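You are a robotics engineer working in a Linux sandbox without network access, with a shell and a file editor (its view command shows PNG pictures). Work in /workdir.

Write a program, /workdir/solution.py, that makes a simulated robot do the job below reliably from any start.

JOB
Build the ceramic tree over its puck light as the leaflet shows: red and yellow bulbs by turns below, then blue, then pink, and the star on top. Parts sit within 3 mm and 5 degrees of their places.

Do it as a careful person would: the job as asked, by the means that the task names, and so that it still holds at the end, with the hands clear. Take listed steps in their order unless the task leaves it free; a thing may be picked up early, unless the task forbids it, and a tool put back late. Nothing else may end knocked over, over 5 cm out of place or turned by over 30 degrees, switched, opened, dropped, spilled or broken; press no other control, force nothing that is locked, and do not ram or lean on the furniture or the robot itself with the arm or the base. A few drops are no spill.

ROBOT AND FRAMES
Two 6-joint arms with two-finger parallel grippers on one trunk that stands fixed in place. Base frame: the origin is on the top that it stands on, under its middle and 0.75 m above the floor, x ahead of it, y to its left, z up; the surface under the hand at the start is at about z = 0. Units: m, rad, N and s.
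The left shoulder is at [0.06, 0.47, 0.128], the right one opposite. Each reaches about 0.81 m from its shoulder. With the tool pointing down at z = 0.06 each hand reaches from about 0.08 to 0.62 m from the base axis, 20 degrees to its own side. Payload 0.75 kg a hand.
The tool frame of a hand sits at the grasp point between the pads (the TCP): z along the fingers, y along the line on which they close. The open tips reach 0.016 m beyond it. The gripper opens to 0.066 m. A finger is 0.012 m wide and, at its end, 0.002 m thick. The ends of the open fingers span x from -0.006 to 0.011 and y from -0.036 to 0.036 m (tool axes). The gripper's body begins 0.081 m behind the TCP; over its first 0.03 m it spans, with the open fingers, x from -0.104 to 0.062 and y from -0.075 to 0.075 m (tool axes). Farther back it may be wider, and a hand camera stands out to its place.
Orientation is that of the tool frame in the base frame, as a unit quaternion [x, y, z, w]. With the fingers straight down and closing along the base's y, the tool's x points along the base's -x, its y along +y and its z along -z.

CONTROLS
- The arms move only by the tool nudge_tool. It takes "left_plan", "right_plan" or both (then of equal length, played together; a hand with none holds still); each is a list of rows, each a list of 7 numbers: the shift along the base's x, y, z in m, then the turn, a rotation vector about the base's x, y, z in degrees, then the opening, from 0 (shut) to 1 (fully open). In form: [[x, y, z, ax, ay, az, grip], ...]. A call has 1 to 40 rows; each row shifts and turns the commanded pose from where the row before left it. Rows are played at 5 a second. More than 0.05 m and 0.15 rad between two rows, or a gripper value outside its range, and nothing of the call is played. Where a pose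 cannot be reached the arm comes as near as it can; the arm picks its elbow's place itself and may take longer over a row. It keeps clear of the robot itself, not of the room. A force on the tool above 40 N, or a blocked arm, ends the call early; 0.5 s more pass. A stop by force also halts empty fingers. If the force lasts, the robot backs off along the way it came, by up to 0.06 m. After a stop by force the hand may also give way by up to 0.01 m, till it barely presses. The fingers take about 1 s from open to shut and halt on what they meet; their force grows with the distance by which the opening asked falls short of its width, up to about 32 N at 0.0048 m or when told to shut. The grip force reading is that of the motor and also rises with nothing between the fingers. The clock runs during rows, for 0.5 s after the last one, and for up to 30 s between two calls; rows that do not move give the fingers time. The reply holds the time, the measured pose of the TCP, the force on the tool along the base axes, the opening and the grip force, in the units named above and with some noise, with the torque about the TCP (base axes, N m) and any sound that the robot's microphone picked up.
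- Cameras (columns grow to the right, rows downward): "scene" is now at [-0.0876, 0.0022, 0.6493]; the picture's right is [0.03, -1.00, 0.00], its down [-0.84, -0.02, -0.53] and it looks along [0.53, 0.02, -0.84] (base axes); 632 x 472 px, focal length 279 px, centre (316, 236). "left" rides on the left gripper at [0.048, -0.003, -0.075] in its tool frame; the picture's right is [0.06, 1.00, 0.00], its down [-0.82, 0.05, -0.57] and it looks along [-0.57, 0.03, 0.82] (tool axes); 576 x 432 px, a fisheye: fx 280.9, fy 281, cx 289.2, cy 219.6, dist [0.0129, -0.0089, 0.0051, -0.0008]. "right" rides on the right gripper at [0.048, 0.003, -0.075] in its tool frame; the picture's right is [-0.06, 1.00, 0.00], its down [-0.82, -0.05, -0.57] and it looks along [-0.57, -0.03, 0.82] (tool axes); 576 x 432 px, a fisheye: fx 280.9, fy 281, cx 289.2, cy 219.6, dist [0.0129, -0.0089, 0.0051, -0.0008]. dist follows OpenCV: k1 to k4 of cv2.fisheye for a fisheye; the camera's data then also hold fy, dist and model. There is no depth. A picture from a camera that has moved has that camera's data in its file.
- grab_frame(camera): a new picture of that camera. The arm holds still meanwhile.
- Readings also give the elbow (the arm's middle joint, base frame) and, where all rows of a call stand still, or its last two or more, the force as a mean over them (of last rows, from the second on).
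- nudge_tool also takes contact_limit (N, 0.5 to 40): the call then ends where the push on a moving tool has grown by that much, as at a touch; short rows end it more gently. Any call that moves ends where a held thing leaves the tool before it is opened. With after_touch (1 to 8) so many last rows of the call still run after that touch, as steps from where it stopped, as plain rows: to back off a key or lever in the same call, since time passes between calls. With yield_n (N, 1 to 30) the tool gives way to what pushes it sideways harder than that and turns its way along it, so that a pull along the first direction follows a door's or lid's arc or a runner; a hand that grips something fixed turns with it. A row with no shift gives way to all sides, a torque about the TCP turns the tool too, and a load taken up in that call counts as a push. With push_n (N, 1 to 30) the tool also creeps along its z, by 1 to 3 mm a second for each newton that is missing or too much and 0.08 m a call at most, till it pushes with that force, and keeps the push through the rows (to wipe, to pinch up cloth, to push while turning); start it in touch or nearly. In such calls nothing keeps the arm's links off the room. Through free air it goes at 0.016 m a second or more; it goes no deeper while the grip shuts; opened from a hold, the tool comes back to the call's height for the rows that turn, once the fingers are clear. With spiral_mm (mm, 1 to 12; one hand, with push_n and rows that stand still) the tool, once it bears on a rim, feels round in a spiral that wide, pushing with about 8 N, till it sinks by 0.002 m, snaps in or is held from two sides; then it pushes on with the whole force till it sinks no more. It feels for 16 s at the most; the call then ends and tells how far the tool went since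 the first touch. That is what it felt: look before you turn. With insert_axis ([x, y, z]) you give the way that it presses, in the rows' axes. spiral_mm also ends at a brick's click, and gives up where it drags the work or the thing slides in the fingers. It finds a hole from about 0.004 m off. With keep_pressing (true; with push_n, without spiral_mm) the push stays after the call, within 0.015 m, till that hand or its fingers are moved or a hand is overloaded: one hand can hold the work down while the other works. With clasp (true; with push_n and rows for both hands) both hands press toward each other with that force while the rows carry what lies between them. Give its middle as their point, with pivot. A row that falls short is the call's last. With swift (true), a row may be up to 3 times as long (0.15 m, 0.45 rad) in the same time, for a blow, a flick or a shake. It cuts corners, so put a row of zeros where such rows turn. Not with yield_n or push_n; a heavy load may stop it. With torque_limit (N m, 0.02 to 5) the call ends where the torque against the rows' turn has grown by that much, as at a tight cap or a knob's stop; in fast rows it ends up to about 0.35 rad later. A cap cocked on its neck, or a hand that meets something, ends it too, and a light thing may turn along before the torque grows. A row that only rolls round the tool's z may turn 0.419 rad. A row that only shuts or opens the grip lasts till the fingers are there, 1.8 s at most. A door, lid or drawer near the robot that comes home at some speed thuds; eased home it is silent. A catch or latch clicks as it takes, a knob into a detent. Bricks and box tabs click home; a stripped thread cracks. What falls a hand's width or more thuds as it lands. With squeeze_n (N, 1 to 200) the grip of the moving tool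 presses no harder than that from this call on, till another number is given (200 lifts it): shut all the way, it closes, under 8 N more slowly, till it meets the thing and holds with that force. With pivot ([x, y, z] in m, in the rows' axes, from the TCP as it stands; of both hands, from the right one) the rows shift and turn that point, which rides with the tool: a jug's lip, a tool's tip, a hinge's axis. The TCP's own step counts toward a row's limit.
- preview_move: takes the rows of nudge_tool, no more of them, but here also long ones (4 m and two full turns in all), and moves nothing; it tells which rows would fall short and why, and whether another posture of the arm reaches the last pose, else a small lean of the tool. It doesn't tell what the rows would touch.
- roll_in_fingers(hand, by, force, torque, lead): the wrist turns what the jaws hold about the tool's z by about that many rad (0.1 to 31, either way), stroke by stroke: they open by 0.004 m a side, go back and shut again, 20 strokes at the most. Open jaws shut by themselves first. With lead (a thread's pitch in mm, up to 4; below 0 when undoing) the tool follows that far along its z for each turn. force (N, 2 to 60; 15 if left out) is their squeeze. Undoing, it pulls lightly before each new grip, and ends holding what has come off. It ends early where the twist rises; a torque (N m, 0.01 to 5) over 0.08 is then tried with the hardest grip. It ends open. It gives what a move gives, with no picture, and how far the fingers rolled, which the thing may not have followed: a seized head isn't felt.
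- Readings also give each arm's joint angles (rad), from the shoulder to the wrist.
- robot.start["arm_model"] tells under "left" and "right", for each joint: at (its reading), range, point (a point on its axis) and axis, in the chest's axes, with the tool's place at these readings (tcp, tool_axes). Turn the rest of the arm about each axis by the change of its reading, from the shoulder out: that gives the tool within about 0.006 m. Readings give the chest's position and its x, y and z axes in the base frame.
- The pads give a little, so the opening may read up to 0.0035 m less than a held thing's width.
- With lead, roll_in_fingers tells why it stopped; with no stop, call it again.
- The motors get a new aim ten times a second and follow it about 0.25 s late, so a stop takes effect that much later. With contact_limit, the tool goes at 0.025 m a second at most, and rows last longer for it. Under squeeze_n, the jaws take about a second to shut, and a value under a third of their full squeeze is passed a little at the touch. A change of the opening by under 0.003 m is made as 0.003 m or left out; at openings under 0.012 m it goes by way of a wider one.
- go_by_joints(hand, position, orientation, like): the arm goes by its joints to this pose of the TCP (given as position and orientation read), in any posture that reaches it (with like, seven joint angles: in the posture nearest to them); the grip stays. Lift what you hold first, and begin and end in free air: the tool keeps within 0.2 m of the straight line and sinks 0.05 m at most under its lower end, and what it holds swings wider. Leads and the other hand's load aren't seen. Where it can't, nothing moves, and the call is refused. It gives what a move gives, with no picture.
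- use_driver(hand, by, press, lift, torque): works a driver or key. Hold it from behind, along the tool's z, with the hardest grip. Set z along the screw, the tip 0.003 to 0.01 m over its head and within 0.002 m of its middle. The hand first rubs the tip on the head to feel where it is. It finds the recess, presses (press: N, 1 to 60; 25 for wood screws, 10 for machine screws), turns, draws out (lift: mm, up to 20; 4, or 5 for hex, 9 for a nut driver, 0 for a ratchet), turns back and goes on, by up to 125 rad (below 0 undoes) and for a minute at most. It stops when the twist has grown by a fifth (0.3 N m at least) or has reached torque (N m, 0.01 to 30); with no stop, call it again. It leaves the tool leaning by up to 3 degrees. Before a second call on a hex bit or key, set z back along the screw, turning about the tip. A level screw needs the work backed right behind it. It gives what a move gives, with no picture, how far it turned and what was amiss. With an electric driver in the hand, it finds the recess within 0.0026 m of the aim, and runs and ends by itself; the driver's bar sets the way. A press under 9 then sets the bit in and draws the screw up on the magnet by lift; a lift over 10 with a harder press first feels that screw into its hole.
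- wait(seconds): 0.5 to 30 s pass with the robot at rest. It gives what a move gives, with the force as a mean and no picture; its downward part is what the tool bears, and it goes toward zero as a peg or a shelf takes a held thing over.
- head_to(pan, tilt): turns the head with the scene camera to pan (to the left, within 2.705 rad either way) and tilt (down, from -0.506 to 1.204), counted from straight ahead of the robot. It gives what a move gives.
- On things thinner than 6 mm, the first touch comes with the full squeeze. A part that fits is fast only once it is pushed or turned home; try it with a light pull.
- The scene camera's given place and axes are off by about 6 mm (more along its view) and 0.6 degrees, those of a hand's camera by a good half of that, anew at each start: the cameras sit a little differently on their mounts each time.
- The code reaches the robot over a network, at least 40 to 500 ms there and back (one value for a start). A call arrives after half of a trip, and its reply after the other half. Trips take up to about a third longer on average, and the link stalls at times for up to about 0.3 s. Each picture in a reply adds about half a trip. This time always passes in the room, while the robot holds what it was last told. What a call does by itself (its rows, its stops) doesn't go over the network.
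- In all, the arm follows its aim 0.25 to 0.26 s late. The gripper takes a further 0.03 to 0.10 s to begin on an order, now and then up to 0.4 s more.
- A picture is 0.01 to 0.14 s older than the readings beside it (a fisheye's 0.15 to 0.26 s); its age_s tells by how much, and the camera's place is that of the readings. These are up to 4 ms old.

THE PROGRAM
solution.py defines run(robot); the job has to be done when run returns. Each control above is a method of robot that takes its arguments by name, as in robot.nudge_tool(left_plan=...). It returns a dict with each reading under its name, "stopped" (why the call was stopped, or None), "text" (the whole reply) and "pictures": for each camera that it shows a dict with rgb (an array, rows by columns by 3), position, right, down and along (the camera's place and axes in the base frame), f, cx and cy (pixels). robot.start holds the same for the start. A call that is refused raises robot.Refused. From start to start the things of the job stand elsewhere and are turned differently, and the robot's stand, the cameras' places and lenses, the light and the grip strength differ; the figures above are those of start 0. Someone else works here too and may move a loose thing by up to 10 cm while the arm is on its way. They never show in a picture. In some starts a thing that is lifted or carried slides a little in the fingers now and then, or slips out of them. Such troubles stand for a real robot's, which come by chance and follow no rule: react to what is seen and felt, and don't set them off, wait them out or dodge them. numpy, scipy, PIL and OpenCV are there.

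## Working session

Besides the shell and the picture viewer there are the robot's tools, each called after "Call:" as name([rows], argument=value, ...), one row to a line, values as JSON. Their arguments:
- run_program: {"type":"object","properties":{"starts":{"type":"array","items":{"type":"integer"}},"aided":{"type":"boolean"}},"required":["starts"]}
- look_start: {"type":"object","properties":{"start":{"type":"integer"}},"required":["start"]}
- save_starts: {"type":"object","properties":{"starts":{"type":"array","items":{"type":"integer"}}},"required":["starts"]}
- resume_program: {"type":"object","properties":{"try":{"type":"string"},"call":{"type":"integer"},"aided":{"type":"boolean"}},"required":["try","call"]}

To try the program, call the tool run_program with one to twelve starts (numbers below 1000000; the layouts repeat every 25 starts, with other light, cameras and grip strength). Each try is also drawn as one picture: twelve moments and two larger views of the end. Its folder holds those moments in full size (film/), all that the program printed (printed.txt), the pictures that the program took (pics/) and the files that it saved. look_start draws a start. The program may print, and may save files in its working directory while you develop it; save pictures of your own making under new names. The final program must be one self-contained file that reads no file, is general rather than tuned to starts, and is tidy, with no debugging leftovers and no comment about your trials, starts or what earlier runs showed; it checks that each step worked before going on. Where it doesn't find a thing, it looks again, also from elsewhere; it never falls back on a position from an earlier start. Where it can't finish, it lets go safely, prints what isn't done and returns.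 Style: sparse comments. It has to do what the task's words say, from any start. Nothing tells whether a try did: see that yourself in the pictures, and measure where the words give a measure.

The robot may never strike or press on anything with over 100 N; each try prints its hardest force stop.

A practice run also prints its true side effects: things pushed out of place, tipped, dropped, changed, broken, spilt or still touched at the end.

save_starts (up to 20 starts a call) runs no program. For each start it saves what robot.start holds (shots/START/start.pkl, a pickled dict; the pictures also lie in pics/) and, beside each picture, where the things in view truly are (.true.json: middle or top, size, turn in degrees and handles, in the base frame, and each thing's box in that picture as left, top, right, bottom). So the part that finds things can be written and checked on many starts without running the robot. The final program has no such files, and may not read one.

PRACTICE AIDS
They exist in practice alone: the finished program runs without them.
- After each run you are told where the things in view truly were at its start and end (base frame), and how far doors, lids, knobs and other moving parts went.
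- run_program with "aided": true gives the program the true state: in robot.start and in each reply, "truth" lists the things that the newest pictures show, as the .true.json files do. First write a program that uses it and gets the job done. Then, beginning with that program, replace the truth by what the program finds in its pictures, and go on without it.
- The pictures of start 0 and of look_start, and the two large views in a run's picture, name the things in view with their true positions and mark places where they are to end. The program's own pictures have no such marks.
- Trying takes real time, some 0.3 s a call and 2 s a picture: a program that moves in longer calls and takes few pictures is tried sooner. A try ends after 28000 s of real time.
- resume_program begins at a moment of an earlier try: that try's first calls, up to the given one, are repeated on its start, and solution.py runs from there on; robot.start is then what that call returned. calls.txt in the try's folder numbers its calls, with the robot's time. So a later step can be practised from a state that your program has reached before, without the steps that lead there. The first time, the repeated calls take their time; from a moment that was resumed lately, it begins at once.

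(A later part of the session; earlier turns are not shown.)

```bash
cd /workdir; cat src/a_core.py src/b_calib.py
```

```text
"""Builds the ceramic tree: puck light, three tiers, fourteen bulbs and the star.

Each arm calibrates its joint offsets and camera mount on the holes of the tiers and the rack.
Poses named in this file are true poses in the base frame (4 x 4); only Arm deals in readings.
"""
import re
from contextlib import suppress
from functools import cached_property, partial

import cv2
import numpy as np
from scipy import ndimage
from scipy.spatial.transform import Rotation

cv2.setNumThreads(1)

MM = 0.001
DEG = np.pi / 180
UP = np.array([0.0, 0.0, 1.0])
FULL_OPENING = 0.066
TIP = 0.016
WOOD = np.array([200, 172, 130], np.float32)


class Trouble(Exception):
    """A step went wrong and may be tried again."""


class OutOfReach(Trouble):
    """A move was not made."""


class GiveUp(Exception):
    """The job cannot be finished."""


# ---------------------------------------------------------------- geometry

def rot(v):
    return cv2.Rodrigues(np.asarray(v, float))[0]


def rotvec(R):
    return Rotation.from_matrix(R).as_rotvec()


def frame(p=(0, 0, 0), R=None):
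    T = np.eye(4)
    T[:3, 3] = p
    if R is not None:
        T[:3, :3] = R
    return T


def inv(T):
    return frame(-T[:3, :3].T @ T[:3, 3], T[:3, :3].T)


def apply(T, X):
    return np.asarray(X) @ T[:3, :3].T + T[:3, 3]


def shifted(T, d):
    return frame(T[:3, 3] + d, T[:3, :3])


def nudged(T, x):
    """T shifted by x[:3] and turned about its own origin by x[3:]."""
    return frame(T[:3, 3] + x[:3], rot(x[3:]) @ T[:3, :3])


def difference(A, B):
    return np.r_[A[:3, 3] - B[:3, 3], rotvec(A[:3, :3] @ B[:3, :3].T)]


def upright(p, yaw=0.0):
    return frame(p, rot([0, 0, yaw]))


def tool_pose(p, yaw, pitch=0.0):
    """Fingers down, the camera looking toward yaw; pitch swings the fingers that way too."""
    return frame(p, rot([0, 0, yaw]) @ rot([0, -pitch, 0]) @ np.diag([-1.0, 1.0, -1.0]))


def yaw_of(T):
    return np.arctan2(T[1, 0] - T[0, 1], T[0, 0] + T[1, 1])


def tilt_of(T):
    return np.arccos(np.clip(T[2, 2], -1, 1))


def wrap(a, period=2 * np.pi):
    return (a + period / 2) % period - period / 2


def norm(v):
    return np.linalg.norm(v, axis=-1)


def unit(v):
    return v / (norm(v)[..., None] + 1e-12)


def heading(a):
    return np.stack([np.cos(a), np.sin(a), 0 * a], -1)


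def circle(r, z, n):
    return r * heading(np.arange(n) * 2 * np.pi / n) + z * UP


def derivative(f, x, f0, step=1e-6):
    return np.stack([(f(x + d) - f0) / step for d in step * np.eye(len(x))], -1)


class Chain:
    """Kinematics of one arm."""
    JOINTS = [0, 1, 3, 4, 5, 6]

    def __init__(self, model, chest):
        self.zero = np.array(model['at'])[self.JOINTS]
        self.range = np.array(model['range'])[self.JOINTS]
        self.points = np.array(model['point'])[self.JOINTS] + chest
        self.axes = unit(np.array(model['axis'])[self.JOINTS])
        axes = Rotation.from_matrix(np.array(model['tool_axes']).T).as_matrix()
        self.tool = frame(np.array(model['tcp']) + chest, axes)
        self.shoulder = self.points[1]

    def solve(self, q):
        """The tool's pose, its Jacobian and the joints' places."""
        R, t = np.eye(3), np.zeros(3)
        axes, points = np.empty((6, 3)), np.empty((6, 3))
        for i in range(6):
            axes[i], points[i] = R @ self.axes[i], R @ self.points[i] + t
            R = R @ rot(self.axes[i] * (q[i] - self.zero[i]))
            t = points[i] - R @ self.points[i]
        T = frame(t, R) @ self.tool
        return T, np.vstack([np.cross(axes, T[:3, 3] - points).T, axes.T]), points

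    def pose(self, q):
        return self.solve(q)[0]

    def joints(self, T, q):
        """Joint angles near q that give the pose T, or None."""
        for _ in range(25):
            now, J, _ = self.solve(q)
            e = np.r_[T[:3, 3] - now[:3, 3], cv2.Rodrigues(T[:3, :3] @ now[:3, :3].T)[0].ravel()]
            if np.abs(e).max() < 2e-5:
                return q
            d = np.linalg.solve(J.T @ J + 1e-6 * np.eye(6), J.T @ e)
            q = q + d * min(1.0, 0.4 / np.abs(d).max())
        return None

    def posture(self, T, stretch):
        """The elbow-up joint angles for the pose T, or None."""
        upper, fore = norm(self.points[2] - self.shoulder), norm(self.points[4] - self.points[2])
        reach = T[:3, 3] - norm(self.tool[:3, 3] - self.points[4]) * T[:3, 2] - self.shoulder
        span = norm(reach)
        if not 0.09 < span < stretch * (upper + fore) or norm(reach[:2]) < 0.07:
            return None
        bend = np.arccos(span / (upper + fore))
        q = np.array([np.sign(self.axes[0, 2]) * np.arctan2(reach[1], reach[0]),
                      np.pi / 2 - np.arctan2(reach[2], norm(reach[:2])) - bend, 2 * bend, 0, 0, 0])
        for joint, column in ((4, 2), (3, 2), (5, 0)):
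            now, J, _ = self.solve(q)
            axis, a, b = J[3:, joint], now[:3, column], T[:3, column]
            if joint == 4:
                q[4] = np.arccos(np.clip(J[3:, 3] @ b * np.sign(J[3:, 3] @ a), -1, 1))
            else:
                q[joint] = np.arctan2(np.cross(a, b) @ axis, a @ b - (a @ axis) * (b @ axis))
        return self.joints(T, q)

    def margin(self, q):
        return min((q - self.range[:, 0]).min(), (self.range[:, 1] - q).min())


# ---------------------------------------------------------------- pictures

class View:
    """A picture with the pose of its camera."""

    def __init__(self, picture, T=None):
        self.rgb = picture['rgb']
        self.focal = np.array([picture['f'], picture.get('fy', picture['f'])])
        self.centre = np.array([picture['cx'], picture['cy']])
        self.dist = np.array(picture['dist']) if picture.get('model') == 'fisheye' else None
        axes = np.array([picture['right'], picture['down'], picture['along']]).T
        self.T = frame(picture['position'], Rotation.from_matrix(axes).as_matrix()) if T is None else T

    @property
    def eye(self):
        return self.T[:3, 3]

    @cached_property
    def colours(self):
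        """The picture, balanced so that the table top has the colour WOOD."""
        h, w = self.rgb.shape[:2]
        uv = np.mgrid[4:w:8, 4:h:8].reshape(2, -1).T
        X, c = self.on_level(uv, 0.0), self.rgb[uv[:, 1], uv[:, 0]].astype(np.float32)
        a, b = chroma(c)
        wood = (np.abs(X[:, 0] - 0.25) < 0.3) & (np.abs(X[:, 1]) < 0.55) & (np.hypot(a, b) < 0.17) & (c[:, 1] > 60)
        return self.rgb * (WOOD / np.median(c[wood], axis=0) if wood.sum() > 40 else np.float32(1))

    @cached_property
    def masks(self):
        return colour_masks(self.colours)

    def steepness(self, p):
        return unit(self.eye - p)[..., 2]

    def _stretch(self, angle):
        a = angle * angle
        k = self.dist
        return 1 + a * (k[0] + a * (k[1] + a * (k[2] + a * k[3])))

    def project(self, X, T=None):
        T = self.T if T is None else T
        d = (np.asarray(X) - T[:3, 3]) @ T[:3, :3]
        if self.dist is None:
            return self.centre + self.focal * d[..., :2] / np.maximum(d[..., 2:], 1e-3)
        r = np.hypot(d[..., 0], d[..., 1]) + 1e-12
        angle = np.minimum(np.arctan2(r, d[..., 2]), 1.6)
        return self.centre + self.focal * d[..., :2] * (angle * self._stretch(angle) / r)[..., None]

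    def rays(self, uv):
        m = (np.asarray(uv, float) - self.centre) / self.focal
        if self.dist is None:
            d = unit(np.concatenate([m, np.ones_like(m[..., :1])], -1))
        else:
            r = norm(m)[..., None] + 1e-12
            angle = r / self._stretch(r / self._stretch(r))
            d = np.concatenate([m / r * np.sin(angle), np.cos(angle)], -1)
        return d @ self.T[:3, :3].T

    def on_level(self, uv, z):
        d = self.rays(uv)
        return self.eye + d * (z - self.eye[2]) / np.minimum(d[..., 2:], -1e-3)

    def inside(self, uv, border=3):
        h, w = self.rgb.shape[:2]
        ok = (uv[..., 0] > border) & (uv[..., 0] < w - 1 - border)
        ok &= (uv[..., 1] > border) & (uv[..., 1] < h - 1 - border)
        return ok if self.dist is None else ok & (norm(uv - self.centre) < 1.02 * self.focal[0] - border)

    def flatten(self, image, T, half, step):
        """The image as seen on the xy plane of T (rows along x), and where that is in view."""
        g = np.arange(-half, half + step / 2, step)
        X = np.stack([*np.meshgrid(g, g, indexing='ij'), np.zeros((len(g), len(g)))], -1)
        uv = self.project(apply(T, X)).astype(np.float32)
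        return cv2.remap(image, uv[..., 0], uv[..., 1], cv2.INTER_LINEAR), self.inside(uv), X


def chroma(colours):
    """How much redder and how much bluer than wood."""
    c = np.log(colours + 8) - np.log(WOOD + 8)
    return c[..., 0] - c[..., 1], c[..., 2] - c[..., 1]


def sample(image, uv):
    at = [uv[..., 1].ravel(), uv[..., 0].ravel()]
    return ndimage.map_coordinates(image, at, order=1, mode='nearest').reshape(uv.shape[:-1])


def find_edges(image, uv, normals, reach):
    """Offset and strength of the steepest rise along each normal."""
    t = np.arange(-reach - 2, reach + 2.01, 0.5)
    v = sample(image, uv[:, None] + normals[:, None] * t[:, None])
    rise, t = v[:, 4:] - v[:, :-4], t[2:-2]
    k, rows = rise[:, 2:-2].argmax(1) + 2, np.arange(len(uv))
    near = np.stack([rise[rows, k + j] for j in range(-2, 3)], 1)
    w = np.clip(near - 0.3 * near[:, 2:3], 0, None) + 1e-9
    return t[k] + 0.5 * (w @ np.arange(-2, 3)) / w.sum(1), near[:, 2]


def fit_outline(image, outline, x, sigma, reaches, least, mean=None):
    """Moves the parameters x until outline(x), pixels with normals, lies on rising edges.

    Returns them with their information matrix and the share of the outline that was found.
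    """
    start, prior = x.copy() if mean is None else mean, np.diag(np.asarray(sigma, float) ** -2)
    for reach in reaches:
        uv, normals = outline(x)
        offset, strength = find_edges(image, uv, normals, reach)
        J = np.einsum('nij,ni->nj', derivative(lambda y: outline(y)[0], x, uv), normals)
        step = np.zeros(len(x))
        for scale in (reach, reach / 2, reach / 4, reach / 5):
            w = (strength > least) / (1 + ((offset - J @ step) / scale) ** 2)
            H = J.T @ (J * w[:, None]) + prior
            step = np.linalg.solve(H, J.T @ (w * offset) + prior @ (start - x))
        x = x + step
    return x, H, np.mean((strength > least) & (np.abs(offset - J @ step) < 0.8))


# ---------------------------------------------------------------- calibration

# Straight edges of a fingertip in the tool frame, y counted from half the opening.
FINGER_EDGES = np.array([[[14.85, 15.99, -16.3], [9.49, 3.96, 10.9]],
                         [[4.08, -0.02, 16.0], [-0.02, -0.03, 16.0]],
                         [[-2.25, 0.20, 13.6], [-12.28, 2.98, -14.0]]]) * MM


def locate_camera(picture, nominal, opening):
    """The hand camera's true place in the tool frame, as a change of the nominal one."""
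    view = View(picture)
    grey = np.minimum(view.rgb.mean(2, dtype=np.float32), 200)
    points, along = [], []
    for side in (1, -1):
        for (a, b), n in zip((FINGER_EDGES + [0, opening / 2, 0]) * [1, side, 1], (14, 6, 14)):
            points.append(np.linspace(a, b, n))
            along.append(np.tile(side * (b - a), (n, 1)))
    points, along = np.vstack(points), np.vstack(along)

    def outline(x):
        T = nudged(nominal, x)
        uv = view.project(points, T)
        d = unit(view.project(points + along * MM, T) - uv)
        return uv, np.c_[-d[:, 1], d[:, 0]]

    sight = unit(TIP * UP - nominal[:3, 3])
    shifts = np.mgrid[-39:40:3, -39:40:3].reshape(2, -1).T
    dark, best = np.minimum(grey, 130), (-np.inf, None)
    for nearer in np.arange(-14, 15, 2) * MM:
        uv, normals = outline(np.r_[sight * nearer, 0, 0, 0])
        uv = uv + shifts[:, None]
        score = (sample(dark, uv + 3 * normals) - sample(dark, uv - 3 * normals)).mean(1)
        if score.max() > best[0]:
            aside = nominal[:3, :2] @ (shifts[score.argmax()] / view.focal) * (0.1 - nearer)
            best = score.max(), np.r_[sight * nearer - aside, 0, 0, 0]
    x, H, share = fit_outline(grey, outline, best[1], [6 * MM] * 3 + [0.25 * DEG] * 3, (8, 5, 3, 3), 15)
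    return (x, H) if share > 0.7 else None


class Body:
    """A thing with holes; its pose is estimated together with the calibration."""

    def __init__(self, calibration, T, sigma):
        self.calibration, self.origin = calibration, T
        self.index = calibration.extend(sigma)

    @property
    def T(self):
        return nudged(self.origin, self.calibration.x[self.index])


class Calibration:
    """Least squares over every sighting: joint offsets, camera mounts and the poses of bodies."""
    JOINT_SIGMA = np.array([1.2, 0.6, 0.8, 3.0, 2.5, 1.2]) * DEG
    MOUNT_SIGMA = np.array([4 * MM] * 3 + [0.25 * DEG] * 3)
    POSE_NOISE = np.array([0.25 * MM] * 3 + [0.07 * DEG] * 3)
    PIXEL_NOISE = 0.25

    def __init__(self):
        self.x, self.sigma = np.zeros(0), np.zeros(0)
        self.priors, self.sightings = [], []
        self.covariance = np.zeros((0, 0))

    def extend(self, sigma):
        n = len(self.x)
        self.x, self.sigma = np.r_[self.x, np.zeros(len(sigma))], np.r_[self.sigma, sigma]
        grown = np.diag(self.sigma ** 2)
        grown[:n, :n] = self.covariance
        self.covariance = grown
        return np.arange(n, len(self.x))

    def _linearise(self, s):
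        arm, view, x = s['arm'], s['view'], self.x
        tool, J, _ = arm.chain.solve(s['q'] + x[arm.index[:6]])
        camera = tool @ nudged(arm.nominal_mount, x[arm.index[6:]])
        X = np.vstack([apply(body.T, points) for body, points in s['parts']])
        uv = view.project(X, camera)
        by_point = derivative(lambda d: view.project(X + d, camera), np.zeros(3), uv)

        def by_motion(about, rows=slice(None)):
            turn = np.cross((X[rows] - about)[:, None], by_point[rows])
            return np.concatenate([by_point[rows], turn], -1).reshape(-1, 6)

        by_camera = -by_motion(camera[:3, 3])
        blocks = [-by_motion(tool[:3, 3]) @ J, by_camera @ np.kron(np.eye(2), tool[:3, :3])]
        first = 0
        for body, points in s['parts']:
            block = np.zeros((uv.size, 6))
            block[2 * first:2 * (first + len(points))] = by_motion(body.T[:3, 3], slice(first, first + len(points)))
            blocks.append(block)
            first += len(points)
        noise = (by_camera * self.POSE_NOISE ** 2) @ by_camera.T + self.PIXEL_NOISE ** 2 * np.eye(uv.size)
        whiten = np.linalg.inv(np.linalg.cholesky(noise))
        s['index'] = np.concatenate([arm.index] + [body.index for body, _ in s['parts']])
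        s['J'], s['r'] = whiten @ np.hstack(blocks), whiten @ (s['uv'] - uv).ravel()
        s['at'] = x[s['index']].copy()

    def _solve(self):
        for _ in range(8):
            H = np.diag(self.sigma ** -2)
            b, cost = -H @ self.x, np.sum((self.x / self.sigma) ** 2)
            for index, mean, information in self.priors:
                H[np.ix_(index, index)] += information
                b[index] += information @ (mean - self.x[index])
            for s in self.sightings:
                if 'at' not in s or np.abs(self.x[s['index']] - s['at']).max() > 0.002:
                    self._linearise(s)
                r = s['r'] - s['J'] @ (self.x[s['index']] - s['at'])
                H[np.ix_(s['index'], s['index'])] += s['J'].T @ s['J']
                b[s['index']] += s['J'].T @ r
                cost += r @ r
            self.covariance = np.linalg.inv(H)
            step = self.covariance @ b
            self.x = self.x + step
            if np.abs(step).max() < 0.001:
                break
        return cost - b @ step

    def add_prior(self, index, mean, information):
        self.priors.append((index, mean, information))
        self._solve()

    def add(self, arm, view, parts, uv):
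        """Takes in the holes seen in a picture, unless they contradict what is known."""
        before, x, covariance = self._solve(), self.x.copy(), self.covariance
        lens = View.__new__(View)
        lens.focal, lens.centre, lens.dist = view.focal, view.centre, view.dist
        self.sightings.append(dict(arm=arm, view=lens, q=view.q, parts=parts, uv=uv))
        self.misfit = self._solve() - before
        if self.misfit < 40 + 4 * uv.size:
            return True
        self.sightings.pop()
        self.x, self.covariance = x, covariance
        return False
```

```bash
cd /workdir; cat src/c_arm.py
```

```text
# ---------------------------------------------------------------- arm

class Lag:
    """A Kalman filter for how far the joints come to rest from their aim.

    Its state: a shift and turn of the robot's own aim, each joint's friction, the sag, a local rest, and the load.
    """
    SIGMA = np.array([2, 2, 4, 15, 6, 5, 0.8, 3, 1.5, 1, 1, 1, 10, 8, 50, 50, 1.5, 5, 3.5, 1.5, 3, 2.5, 0]) * MM
    SCATTER = np.array([1.5, 2.0, 2.0, 2.2, 2.2, 2.2]) * MM

    def __init__(self, chain):
        self.chain = chain
        self.x = np.r_[1.5, 0, -7, 0, 15, 0, 2.7, 18, 6, 2.8, 3, 3.3, 45, 19, 100, 30, np.zeros(7)] * MM
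        self.P = np.diag(self.SIGMA ** 2)

    @property
    def friction(self):
        return self.x[6:12]

    def terms(self, q, way):
        T, J, joints = self.chain.solve(q)
        back = np.linalg.solve(J.T @ J + 1e-5 * np.eye(6), J.T)
        levers = np.cross(J[3:].T, apply(T, [-0.01, 0, -0.1]) - joints)[:, 2]
        return np.hstack([back[:, :3], back[:, 3:] @ T[:3, :3], np.diag(way), np.diag(levers)[:, 1:5], np.eye(6),
                          (J[2] * [0, 1, 0.3, 1, 2, 0])[:, None]])

    def lead(self, q, way):
        return self.terms(q, way) @ self.x

    def doubt(self, shift, turn):
        self.P[:6, :6] += np.diag(np.repeat([shift, turn], 3) ** 2)

    def bear(self, weight):
        if weight or self.x[-1]:
            self.doubt(0.002, 0.003)
        self.P[-1], self.P[:, -1] = 0, 0
        self.x[-1], self.P[-1, -1] = weight, (0.4 * weight) ** 2

    def wander(self, travel):
        keep = np.r_[np.ones(16), np.full(6, np.exp(-0.02 - travel / 0.6)), 1]
        self.x, self.P = self.x * keep, self.P * np.outer(keep, keep) + np.diag(self.SIGMA ** 2 * (1 - keep ** 2))

    def learn(self, q, way, error):
        moved = way != 0
        H = self.terms(q, way)[moved]
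        surprise = error[moved] - H @ self.x
        if moved.any() and np.abs(surprise).max() > 0.03:
            self.doubt(0.005, 0.01)
        gain = self.P @ H.T @ np.linalg.inv(H @ self.P @ H.T + np.diag(self.SCATTER[moved] ** 2))
        self.x, self.P = self.x + gain @ surprise, self.P - gain @ H @ self.P


class Arm:
    """One arm, moved in true poses. It leads each joint by the lag that friction and weight cause."""

    def __init__(self, robot, side, calibration):
        self.robot, self.side, self.calibration = robot, side, calibration
        start = robot.start
        self.chain = Chain(start['arm_model'][side], np.array(start['chest position'], float))
        self.index = calibration.extend(np.r_[Calibration.JOINT_SIGMA, Calibration.MOUNT_SIGMA])
        self.read(start)
        self.nominal_mount = inv(self.chain.pose(self.q)) @ View(start['pictures'][side]).T
        self.opening = self.width
        self.thing, self.held, self.refused = None, None, []
        self.aim, self.lag = self.q, Lag(self.chain)

    def read(self, reply):
        q = np.array(reply[self.side + '_joint angles'])[Chain.JOINTS]
        T, J, _ = self.chain.solve(q)
        miss = np.array(reply[self.side + '_position']) - T[:3, 3]
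        self.q = q + J[:3].T @ np.linalg.solve(J[:3] @ J[:3].T + 0.03 * np.eye(3), miss)
        self.width = reply[self.side + '_gripper_width']
        self.force = np.array(reply[self.side + '_wrist_force'])
        self.reply = reply

    @property
    def offsets(self):
        return self.calibration.x[self.index[:6]]

    @property
    def mount(self):
        return nudged(self.nominal_mount, self.calibration.x[self.index[6:]])

    @property
    def T(self):
        return self.chain.pose(self.q + self.offsets)

    @property
    def place(self):
        return self.T[:3, 3]

    @property
    def load(self):
        return np.zeros((0, 3)) if self.thing is None else apply(self.held, self.thing.points)

    def azimuth(self, p):
        return np.arctan2(*(p - self.chain.shoulder)[1::-1])

    def joints_for(self, T, margin=0.08):
        """Joint readings for a true pose, or None."""
        q = self.chain.posture(T, 1 - margin / 6)
        if q is None:
            return None
        q = q - self.offsets
        return q if self.chain.margin(q) > margin and abs(q[3]) < 2.4 and q[4] > 0.2 + 2 * margin else None

    def path(self, poses, stride=0.032, start=None):
        """Joint readings along straight lines through true poses."""
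        q = self.q if start is None else start
        path = []
        for T in poses:
            goal = self.joints_for(T, 0.02)
            if goal is None:
                raise OutOfReach('a pose is out of reach of the %s arm' % self.side)
            a, b = q + self.offsets, goal + self.offsets
            first = self.chain.pose(a)
            between = [self.chain.pose(a + (b - a) * s) for s in np.linspace(0, 1, 5)]
            turn = sum(norm(difference(A, B)[3:]) for A, B in zip(between, between[1:]))
            n = int(np.ceil(max(norm(T[:3, 3] - first[:3, 3]) / stride, turn / 0.125, 1e-3)))
            for s in np.arange(1, n) / n:
                guess = a + (b - a) * s
                line = frame(first[:3, 3] * (1 - s) + T[:3, 3] * s, self.chain.pose(guess)[:3, :3])
                exact = self.chain.joints(line, guess)
                path.append((guess if exact is None or self.chain.margin(exact) < 0.05 else exact) - self.offsets)
            path += [goal, goal]
            q = goal
        return path[:-1]

    def aims(self, path):
        """The joints' aims along a path, and the way that each joint goes last."""
        aims, last, way = [], self.q, np.zeros(6)
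        for q in path:
            way = np.where(np.abs(q - last) > 4e-4, np.sign(q - last), way)
            aims.append(q + self.lag.lead(q, way))
            last = q
        return aims, way

    def rows(self, aims, split=True):
        rows, T = [], self.chain.pose(self.aim)
        for q in aims:
            goal = self.chain.pose(q)
            d = difference(goal, T)
            n = int(np.ceil(max(norm(d[:3]) / 0.049, norm(d[3:]) / 0.148, 1e-3))) if split else 1
            rows += [[*(d[:3] / n).tolist(), *np.degrees(d[3:] / n).tolist(), float(self.opening / FULL_OPENING)]] * n
            T = goal
        return rows

    def near_body(self, q):
        T, _, joints = self.chain.solve(q)
        ends = np.array([T[:2, 3], joints[4, :2]])
        return norm(ends - self.chain.shoulder[:2]).min() < 0.21 or norm(ends).min() < 0.16

    def allows(self, path, skip=0):
        """Whether the robot's guard against touching itself lets the arm follow a path, its first poses aside."""
        if not any(self.near_body(q) for q in path[skip:]):
            return True
        aims = self.aims(path)[0][::-1 - len(path) // 40][::-1]
        text = self.robot.preview_move(**{self.side + '_plan': self.rows(aims, False)})['text']
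        short = re.search(r'short: row (\d+, )*(\d+)', text)
        return not short or int(short.group(2)) <= skip

    def reaches(self, T):
        """Whether the arm may come down to a pose, and a little nearer to the body than that."""
        nearest = min((self.chain.shoulder, np.zeros(3)), key=lambda p: norm((p - T[:3, 3])[:2]))
        T = shifted(T, 0.0015 * unit((nearest - T[:3, 3]) * [1, 1, 0]))
        path = [self.joints_for(shifted(T, z * UP), 0.02) for z in (0.16, 0.08, 0.04, 0.02, 0)]
        path = [q for q in path if q is not None]
        approach = [self.q + (path[0] - self.q) * s for s in (0.25, 0.5, 0.75) if path]
        return len(path) > 1 and self.allows(approach + path, len(path) + 1)

    def follow(self, path, opening=None, rest=1, free=True, **options):
        """Plays joint readings. Unless free, the tool may touch, and nothing is learnt of the lag."""
        if path:
            self.lag.wander(np.abs(path[-1] - self.q)[1:5].max())
            if not self.allows(path):
                self.refused.append(self.chain.pose(path[-1] + self.offsets))
                raise OutOfReach('the %s arm would come too near the body' % self.side)
        self.opening = min(self.opening if opening is None else opening, FULL_OPENING)
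        aims, way = self.aims(path)
        # A joint creeps on for as long as its aim leads it, so the last row takes the lead back.
        easy = aims[-1] - 0.8 * way * self.lag.friction if aims else self.aim
        rows = self.rows(aims + (aims[-1:] or [easy]) * rest + [easy])
        for i in range(0, len(rows), 40):
            self.read(self.robot.nudge_tool(**{self.side + '_plan': rows[i:i + 40]}, **options))
            if self.reply['stopped']:
                self.aim, self.lag.x[:6] = self.q, 0
                self.lag.doubt(0.003, 0.005)
                raise Trouble('the %s arm was stopped: %s' % (self.side, self.reply['stopped']))
        self.aim = easy
        if aims and free:
            self.check_arrival(path[-1])
            self.lag.learn(self.q, way, aims[-1] - self.q)

    def check_arrival(self, goal):
        if norm(difference(self.chain.pose(self.q), self.chain.pose(goal)) * [1, 1, 0.6, 0.2, 0.2, 0.2]) < 0.018:
            return
        if norm(self.force) < 8:
            # Nothing holds the arm back, so the robot has changed its own aim.
            self.aim = self.q + self.lag.lead(self.q, np.zeros(6))
            self.lag.doubt(0.005, 0.01)
        raise Trouble('the %s arm did not arrive' % self.side)

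    def move(self, *poses, stride=0.032, **options):
        self.follow(self.path(poses, stride), **options)

    def grip(self, opening, rest=0, **options):
        self.follow([], opening, rest, **options)

    def hold(self, thing, held=None):
        self.thing, self.held = thing, held
        self.lag.bear(thing.sag if thing else 0.0)

    def look(self):
        return HandView(self.robot.grab_frame(camera=self.side)['pictures'][self.side], self)


class HandView(View):
    def __init__(self, picture, arm):
        super().__init__(picture)
        self.arm, self.q, self.width = arm, arm.q, arm.width
        self.refresh()

    def refresh(self):
        self.tool = self.arm.chain.pose(self.q + self.arm.offsets)
        self.T = self.tool @ self.arm.mount
```

```bash
cd /workdir; cat src/d_holes.py src/d_parts.py
```

```text
# ---------------------------------------------------------------- holes

def ring_samples(image, radius, n=12):
    pad = int(radius) + 1
    padded, (h, w) = np.pad(image, pad, mode='edge'), image.shape
    steps = np.round(circle(radius, 0, n)[:, :2]).astype(int) + pad
    return np.stack([padded[i:i + h, j:j + w] for i, j in steps])


def peaks(score, least, size):
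    found = np.argwhere((score == ndimage.maximum_filter(score, size)) & (score > least))
    return found[np.argsort(-score[tuple(found.T)])]


def find_holes(view, plane, half, white=True):
    """Pixels of the peg holes in a plane: those of white sockets, or those of the rack."""
    dark = view.colours.max(2)
    bright = view.colours.min(2) if white else view.colours[..., 0]
    flat, seen, X = view.flatten(np.dstack([dark, bright]), plane, half, MM)
    flat = cv2.GaussianBlur(flat, (0, 0), 0.8)
    rim = ring_samples(flat[..., 1] * seen, 5.6).min(0)
    found = []
    for i, j in peaks((rim - 1.3 * flat[..., 0]) * (rim > 120), 12, 9)[:20]:
        T = shifted(plane, plane[:3, :3] @ X[i, j])
        for _ in range(3):
            patch, _, Y = view.flatten(dark, T, 5 * MM, 0.25 * MM)
            r = norm(Y)
            low, high = patch[r < 2 * MM].min(), np.median(patch[r > 4.5 * MM])
            weight = np.clip((0.62 * high + 0.38 * low - patch) / (0.35 * max(high - low, 1)), 0, 1) * (r < 4.3 * MM)
            if weight.sum() < 20:
                break
            T = shifted(T, plane[:3, :3] @ np.average(Y, (0, 1), weight[..., None] + 0 * Y))
        else:
            uv = view.project(T[:3, 3])
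            if all(norm(uv - other) > 3 for other in found):
                found.append(uv)
    return np.array(found).reshape(-1, 2)


def on_plane(view, uv, plane):
    """Where pixels lie in the xy plane of a frame, in that frame."""
    eye, d = apply(inv(plane), view.eye), view.rays(uv) @ plane[:3, :3]
    return eye + d * eye[2] / np.maximum(-d[..., 2:], 1e-3)


def match_holes(view, holes, guess, reach, turn, tolerance, white=True):
    """Finds a pattern of holes near a guessed pose: its pose, which holes are seen, and their pixels."""
    plane = guess @ frame(holes[0, 2] * UP)
    uv = find_holes(view, plane, norm(holes[:, :2]).max() + reach + 0.012, white)
    if not len(uv):
        return guess, np.zeros(0, int), uv
    eye, flat = apply(inv(plane), view.eye), np.array([1, 1j, 0])
    seen, model = on_plane(view, uv, plane) @ flat, holes @ flat
    scale = eye[2] / (eye[2] - holes[:, 2] + holes[0, 2])
    level = model[holes[:, 2] == holes[0, 2]]
    a, b, m, n = np.meshgrid(seen, seen, level, level)
    alike = (np.abs(np.abs(b - a) - np.abs(n - m)) < tolerance) & (a != b) & (m != n)
    a, b, m, n = a[alike], b[alike], m[alike], n[alike]
    angle = np.r_[0, np.angle((b - a) / (n - m))]
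    shift = np.r_[0, (a + b) / 2 - np.exp(1j * angle[1:]) * (m + n) / 2]
    near = (np.abs(angle) <= turn) & (np.abs(shift) < reach)
    angle, shift = angle[near], shift[near]
    expected = eye @ flat + (shift[:, None] + np.exp(1j * angle)[:, None] * model - eye @ flat) * scale
    distance = np.abs(expected[..., None] - seen) / tolerance
    score = np.where(distance.min(2) < 1, 1 - 0.4 * distance.min(2), 0).sum(1) - 0.5 * np.abs(shift) / reach
    k = score.argmax()
    which = np.flatnonzero(distance[k].min(1) < 1)
    return guess @ upright([shift[k].real, shift[k].imag, 0], angle[k]), which, uv[distance[k].argmin(1)[which]]


# ---------------------------------------------------------------- outlines

def lathe(profile, n=24):
    """Points on a solid of revolution, from (radius, height) pairs in mm."""
    return np.vstack([circle(r * MM, z * MM, n) for r, z in profile])


def silhouette(view, T, parts, spacing=2.0):
    """Points of a solid's outline, in its own frame, and their normals in the picture. Each part is convex."""
    pixels = [view.project(apply(T, part)).astype(np.float32) for part in parts]
    hulls = [cv2.convexHull(uv, returnPoints=False).ravel() for uv in pixels]
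    points, normals = [], []
    for k, (part, uv, hull) in enumerate(zip(parts, pixels, hulls)):
        loop = np.r_[hull, hull[0]]
        length = np.r_[0, np.cumsum(norm(np.diff(uv[loop], axis=0)))]
        t = np.linspace(0, length[-1], int(np.clip(length[-1] / spacing, 12, 90)), endpoint=False)
        X = np.stack([np.interp(t, length, part[loop, i]) for i in range(3)], 1)
        at = view.project(apply(T, X))
        along = unit(np.roll(at, -1, 0) - np.roll(at, 1, 0))
        free = np.ones(len(X), bool)
        for j in range(len(parts)):
            if j != k:
                free &= np.array([cv2.pointPolygonTest(pixels[j][hulls[j]], p, True) < -1.5 for p in at.tolist()])
        points.append(X[free])
        normals.append(np.c_[along[free, 1], -along[free, 0]])
    return np.vstack(points), np.vstack(normals)


def fit_solid(view, image, parts, start, freedom, reaches, least):
    """Fits a solid's outline to edges that rise outward. Rows of freedom are its likely shifts and turns.

    Returns the pose and the share of the outline that was found.
    """
    x, T, share = np.zeros(len(freedom)), start, 0.0
    for reach in reaches:
        points, normals = silhouette(view, T, parts)
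        seen = view.inside(view.project(apply(T, points)))
        if seen.mean() < 0.5:
            return T, 0.0
        points, normals = points[seen], normals[seen]

        def outline(y):
            return view.project(apply(nudged(start, y[:-1] @ freedom), points)) + y[-1] * normals, normals

        y, _, share = fit_outline(image, outline, np.r_[x, 0], np.r_[np.ones(len(x)), 0.3], [reach], least,
                                  np.zeros(len(x) + 1))
        x, T = y[:-1], nudged(start, y[:-1] @ freedom)
    return T, share


def fit_points(view, X, uv, T, freedom):
    """The pose near T that puts points of a thing on their pixels, and the worst miss."""
    def miss(x):
        return (view.project(apply(nudged(T, x @ freedom), X)) - uv).ravel() / 0.4

    x = np.zeros(len(freedom))
    for _ in range(4):
        r = miss(x)
        J = derivative(miss, x, r)
        x = x - np.linalg.solve(J.T @ J + np.eye(len(x)), J.T @ r + x)
    return nudged(T, x @ freedom), 0.4 * np.abs(miss(x)).max()


def stencil(view, T, parts, shape, corner=(0, 0)):
    canvas = np.zeros(shape, np.uint8)
    for part in parts:
        hull = cv2.convexHull(np.round((view.project(apply(T, part)) - corner) * 8).astype(np.int32))
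        cv2.fillConvexPoly(canvas, hull, 1, shift=3)
    return canvas


def match_solid(view, mask, parts, T, reach, across=UP):
    """Shifts a solid across an axis, by up to reach, until it best covers a patch of the mask. Gives score and pose."""
    X = apply(T, np.vstack(parts))
    centre, uv = X.mean(0), view.project(X)
    if not view.inside(view.project(centre)):
        return 0.0, T
    corner = np.floor(uv.min(0)) - 5
    size = (np.ceil(uv.max(0)) + 6 - corner).astype(int)
    inside = stencil(view, T, parts, size[::-1], corner)
    band = cv2.dilate(inside, np.ones((7, 7))) - cv2.dilate(inside, np.ones((3, 3)))
    kernel = (inside / inside.sum() - 0.8 * band / band.sum()).astype(np.float32)
    pixels = int(reach * view.focal[0] / norm(centre - view.eye)) + 1
    window = cv2.warpAffine(mask.astype(np.float32), np.c_[np.eye(2), pixels - corner], tuple((size + 2 * pixels).tolist()))
    _, score, _, at = cv2.minMaxLoc(cv2.matchTemplate(window, kernel, cv2.TM_CCORR))
    ray = view.rays(view.project(centre) + at - pixels)
    return score, shifted(T, view.eye + ray * ((centre - view.eye) @ across) / (ray @ across) - centre)


def freedoms(shifts, turns=(0, 0, 0), R=np.eye(3), lever=np.zeros(3)):
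    """Likely shifts (mm) along and turns (degrees) about the columns of R; lever leads from the pivot to the origin."""
    rows = np.r_[np.array(shifts) * MM, np.array(turns) * DEG][:, None] * np.kron(np.eye(2), R.T)
    rows[:, :3] += np.cross(rows[:, 3:], lever)
    return rows[norm(rows) > 0]


# ---------------------------------------------------------------- the parts

def star_parts():
    angle = np.pi / 2 + np.arange(10) * np.pi / 5
    rim = np.where(np.arange(10) % 2, 8.3, 20.1)[:, None] * np.c_[0 * angle, np.cos(angle), np.sin(angle)]
    kites = [np.array([rim[k - 1], rim[k], rim[k + 1], [0, 0, 0]]) + 34 * UP for k in range(0, 10, 2)]
    return [np.vstack([kite + [3.6, 0, 0], kite - [3.6, 0, 0]]) * MM for kite in kites] + [lathe([(5.2, 10), (5.2, 26)], 12)]


PEG = 0.010
PEG_PART = lathe([(2.2, 0), (2.2, 10)], 12)
RACK_TOP = 0.0175
RACK_HALF = np.array([0.059, 0.103])
RACK_HOLES = np.array([[0.042 * i, 0.042 * j, RACK_TOP] for i in range(-1, 2) for j in range(-2, 3)])
COLLAR = [lathe([(28, 35.3), (28, 49), (24.6, 52)], 48)]
COLLAR_TOP = np.array([[0, 0, 0.052]])
BASE_SEAT = 0.035
SOCKET_TOP = 0.0022
PAD = np.array([0.002, 0, 0.0105])
SPIN = 12 * DEG
PLAY = 0.016


def block(T, radius, top, half=(0, 0)):
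    """An obstacle: a rounded box that stands on the table."""
    return [T[0, 3], T[1, 3], yaw_of(T), *half, radius, top]


class Thing:
    """Something whose pose is first only rough, and later measured or estimated as a Body.

    Its frame has z along its axis and the origin at its lower end. It is on the table, in a hand or in the tree.
    """
    symmetry, spins, sag, lying = 1.5 * SPIN, np.arange(20) * 1.5 * SPIN, 0.0, False
    pitches = {0: 0, 10: 0.4, 20: 1.0, -15: 1.4, 28: 2.0, 35: 3.0, -28: 3.0, 45: 5.0}

    def __init__(self, name, holes=None):
        self.name, self.holes = name, holes
        self.put(None)

    @property
    def T(self):
        return self.rough if self.body is None else self.body.T

    @property
    def place(self):
        return self.T[:3, 3]

    def put(self, T, sure=False, where='table'):
        self.rough, self.body, self.sure, self.where = T, None, sure, where

    def blocks(self):
        slack = 0 if self.sure else 0.012
        return [block(self.T, r * MM + slack, self.place[2] + z * MM) for r, z in self.steps]

    @property
    def points(self):
        return lathe([(self.steps[0][0], 0)] + self.steps, 16)

    @property
    def hulls(self):
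        return [Thing.points.fget(self)]

    @property
    def middle(self):
        return apply(self.T, self.steps[-1][1] * MM / 2 * UP)

    def span(self, grasp):
        return self.width

    def grasp(self, spin, pitch, edge=0.0):
        """The tool's pose in the thing's frame; edge moves the hold toward the camera's side of the pads."""
        T = tool_pose((0, 0, 0), spin, pitch * DEG)
        return shifted(T, self.grip_height * UP - T[:3, :3] @ (PAD + [edge, 0, 0]))

    def grasps(self):
        """Cost and the tool's poses, for each pitch of the hand."""
        return [(cost, [self.grasp(spin, pitch) for spin in self.spins]) for pitch, cost in self.pitches.items()]


class Base(Thing):
    steps = [(66, 15), (62, 24), (55, 31), (48, 36), (28, 52)]


class Puck(Thing):
    steps = [(18.3, 30), (12, 35)]
    lens = [lathe([(12.05, 29.7), (10.3, 33)], 36)]
    width, grip_height, squeeze, entry, sag = 0.0366, 0.026, 15, 0.017, 0.007


class Rack(Thing):
    def blocks(self):
        return [block(self.T, 0.001 if self.sure else 0.012, RACK_TOP, RACK_HALF)]

    def covers(self, p, margin=0.0):
        return (np.abs(apply(inv(self.T), p)[:2]) < RACK_HALF + margin).all()


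class Tier(Thing):
    squeeze, entry, spins = 28, 0.017, np.arange(30) * SPIN

    def __init__(self, name, colours, ring, hole_height, foot, top, shoulder, neck, height):
        self.sockets = circle(ring * MM, hole_height * MM, len(colours))
        super().__init__(name, self.sockets)
        self.colours, self.symmetry = colours, 2 * np.pi / len(colours)
        self.radius, self.shoulder, self.width = foot * MM, shoulder * MM, 2 * neck * MM
        self.grip_height, self.sag = self.shoulder + 0.010, 0.42 * self.radius
        self.steps = [(foot + (top - foot) * k / 8, shoulder * (k + 1) / 9) for k in range(9)] + [(neck, height)]

    def blocks(self):
        if not self.sure:
            return super().blocks() + [block(self.T, norm(self.sockets[0, :2]) + 0.02, self.place[2] + 0.016)]
        return super().blocks() + [block(frame(p), 0.0095, p[2] + SOCKET_TOP) for p in apply(self.T, self.sockets)]

    @property
    def hulls(self):
        return [lathe([(self.radius / MM, 0), self.steps[-2]], 16), lathe([(self.width / 2 / MM, 0), self.steps[-1]], 12)]

    @property
    def points(self):
        return np.vstack([lathe([(self.radius / MM, 0)], 24)] + [p * [1, 1, 0] + circle(0.0095, 0, 6) for p in self.sockets])


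class Ornament(Thing):
    """A bulb or the star. It stands on its peg, or lies with its x axis down."""
    squeeze, entry = 10, PEG

    @property
    def lying(self):
        return self.T[2, 2] < 0.5

    @property
    def middle(self):
        return apply(self.T, self.centre * UP)

    def span(self, grasp):
        return self.size[np.abs(grasp[:3, 1]).argmax()]

    def laid(self, place, yaw):
        """Its pose on its side, with its middle over a place and its tip toward yaw."""
        R = rot([0, 0, yaw]) @ rot([0, np.pi / 2, 0])
        return frame(place + self.width / 2 * UP - self.centre * R[:, 2], R)

    def side_grasp(self, yaw, pitch, height):
        """A grasp of it as it lies, raised until the fingertips just clear what it lies on."""
        T = tool_pose((0, 0, 0), yaw * DEG, pitch * DEG)
        T = shifted(T, -T[:3, :3] @ PAD)
        T = shifted(T, max(0.001 - self.width / 2 - apply(T, FINGER)[:, 2].min(), 0) * UP)
        return shifted(frame(R=rot([0, -np.pi / 2, 0])) @ T, height * UP)

    def grasps(self):
        if not self.lying:
            return super().grasps()
        return [(cost, [self.side_grasp(180, pitch, self.waist)]) for pitch, cost in {48: 0, 42: 0.7, 53: 1.0, 36: 2.0}.items()]

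    def flat_grasps(self):
        """Grasps for carrying it on its side: across it, from end to end, or askew, so that the fingers turn it."""
        ways = [(0, 0, self.waist), (180, 0, self.waist), (90, 4, self.size[2] / 2), (270, 4, self.size[2] / 2)]
        ways += [(yaw + skew, abs(skew) / 8, self.waist) for yaw in (0, 180) for skew in (-30, -15, 15, 30)]
        return sorted([(abs(pitch) / 20 + cost, [self.side_grasp(yaw, pitch, height)])
                       for yaw, cost, height in ways for pitch in (0, 20, -20, 35, -35)], key=lambda t: t[0])

    def blocks(self):
        if not self.sure:
            return [block(self.T, self.size[1] / 2 + 0.012, self.size[2] + 0.01)]
        if not self.lying:
            return self.standing_blocks()
        along = upright(apply(self.T, self.size[2] / 2 * UP), np.arctan2(self.T[1, 2], self.T[0, 2]))
        return [block(along, self.size[1] / 2, self.place[2] + 0.0062, ((self.size[2] - self.size[1]) / 2, 0))]


class Bulb(Ornament):
    steps = [(2.2, 10), (6.1, 12), (6.1, 24)]
    parts = hulls = [lathe([(4.8, 10), (6.1, 11.3), (6.1, 24), (4.7, 29), (2.8, 33), (0.9, 36.5)]), PEG_PART]
    size, width, least_quality = (0.0122, 0.0122, 0.0365), 0.0122, 0.6
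    centre, grip_height, waist = 0.021, 0.020, 0.020

    def __init__(self, colour):
        super().__init__(colour + ' bulb')
        self.colour = colour

    def grasps(self):
        spare = [(6 + k, [self.grasp(spin, -12, k * 0.003) for spin in self.spins]) for k in (1, 2)]
        return super().grasps() + spare * (not self.lying)

    def standing_blocks(self):
        return [block(self.T, 0.0062, self.place[2] + 0.029), block(self.T, 0.004, self.place[2] + 0.037)]


class Star(Ornament):
    colour, symmetry, spins = 'yellow', np.pi, (np.pi / 2, -np.pi / 2)
    parts = hulls = star_parts() + [PEG_PART]
    size, width, least_quality = (0.0073, 0.0382, 0.054), 0.0073, 0.42
    centre, grip_height, waist = 0.031, 0.037, 0.040

    @property
    def points(self):
        return np.vstack(self.parts[:5] + [PEG_PART[::3]])

    def standing_blocks(self):
        return [block(self.T, 0.005, self.place[2] + 0.054, (0, 0.016))]
```

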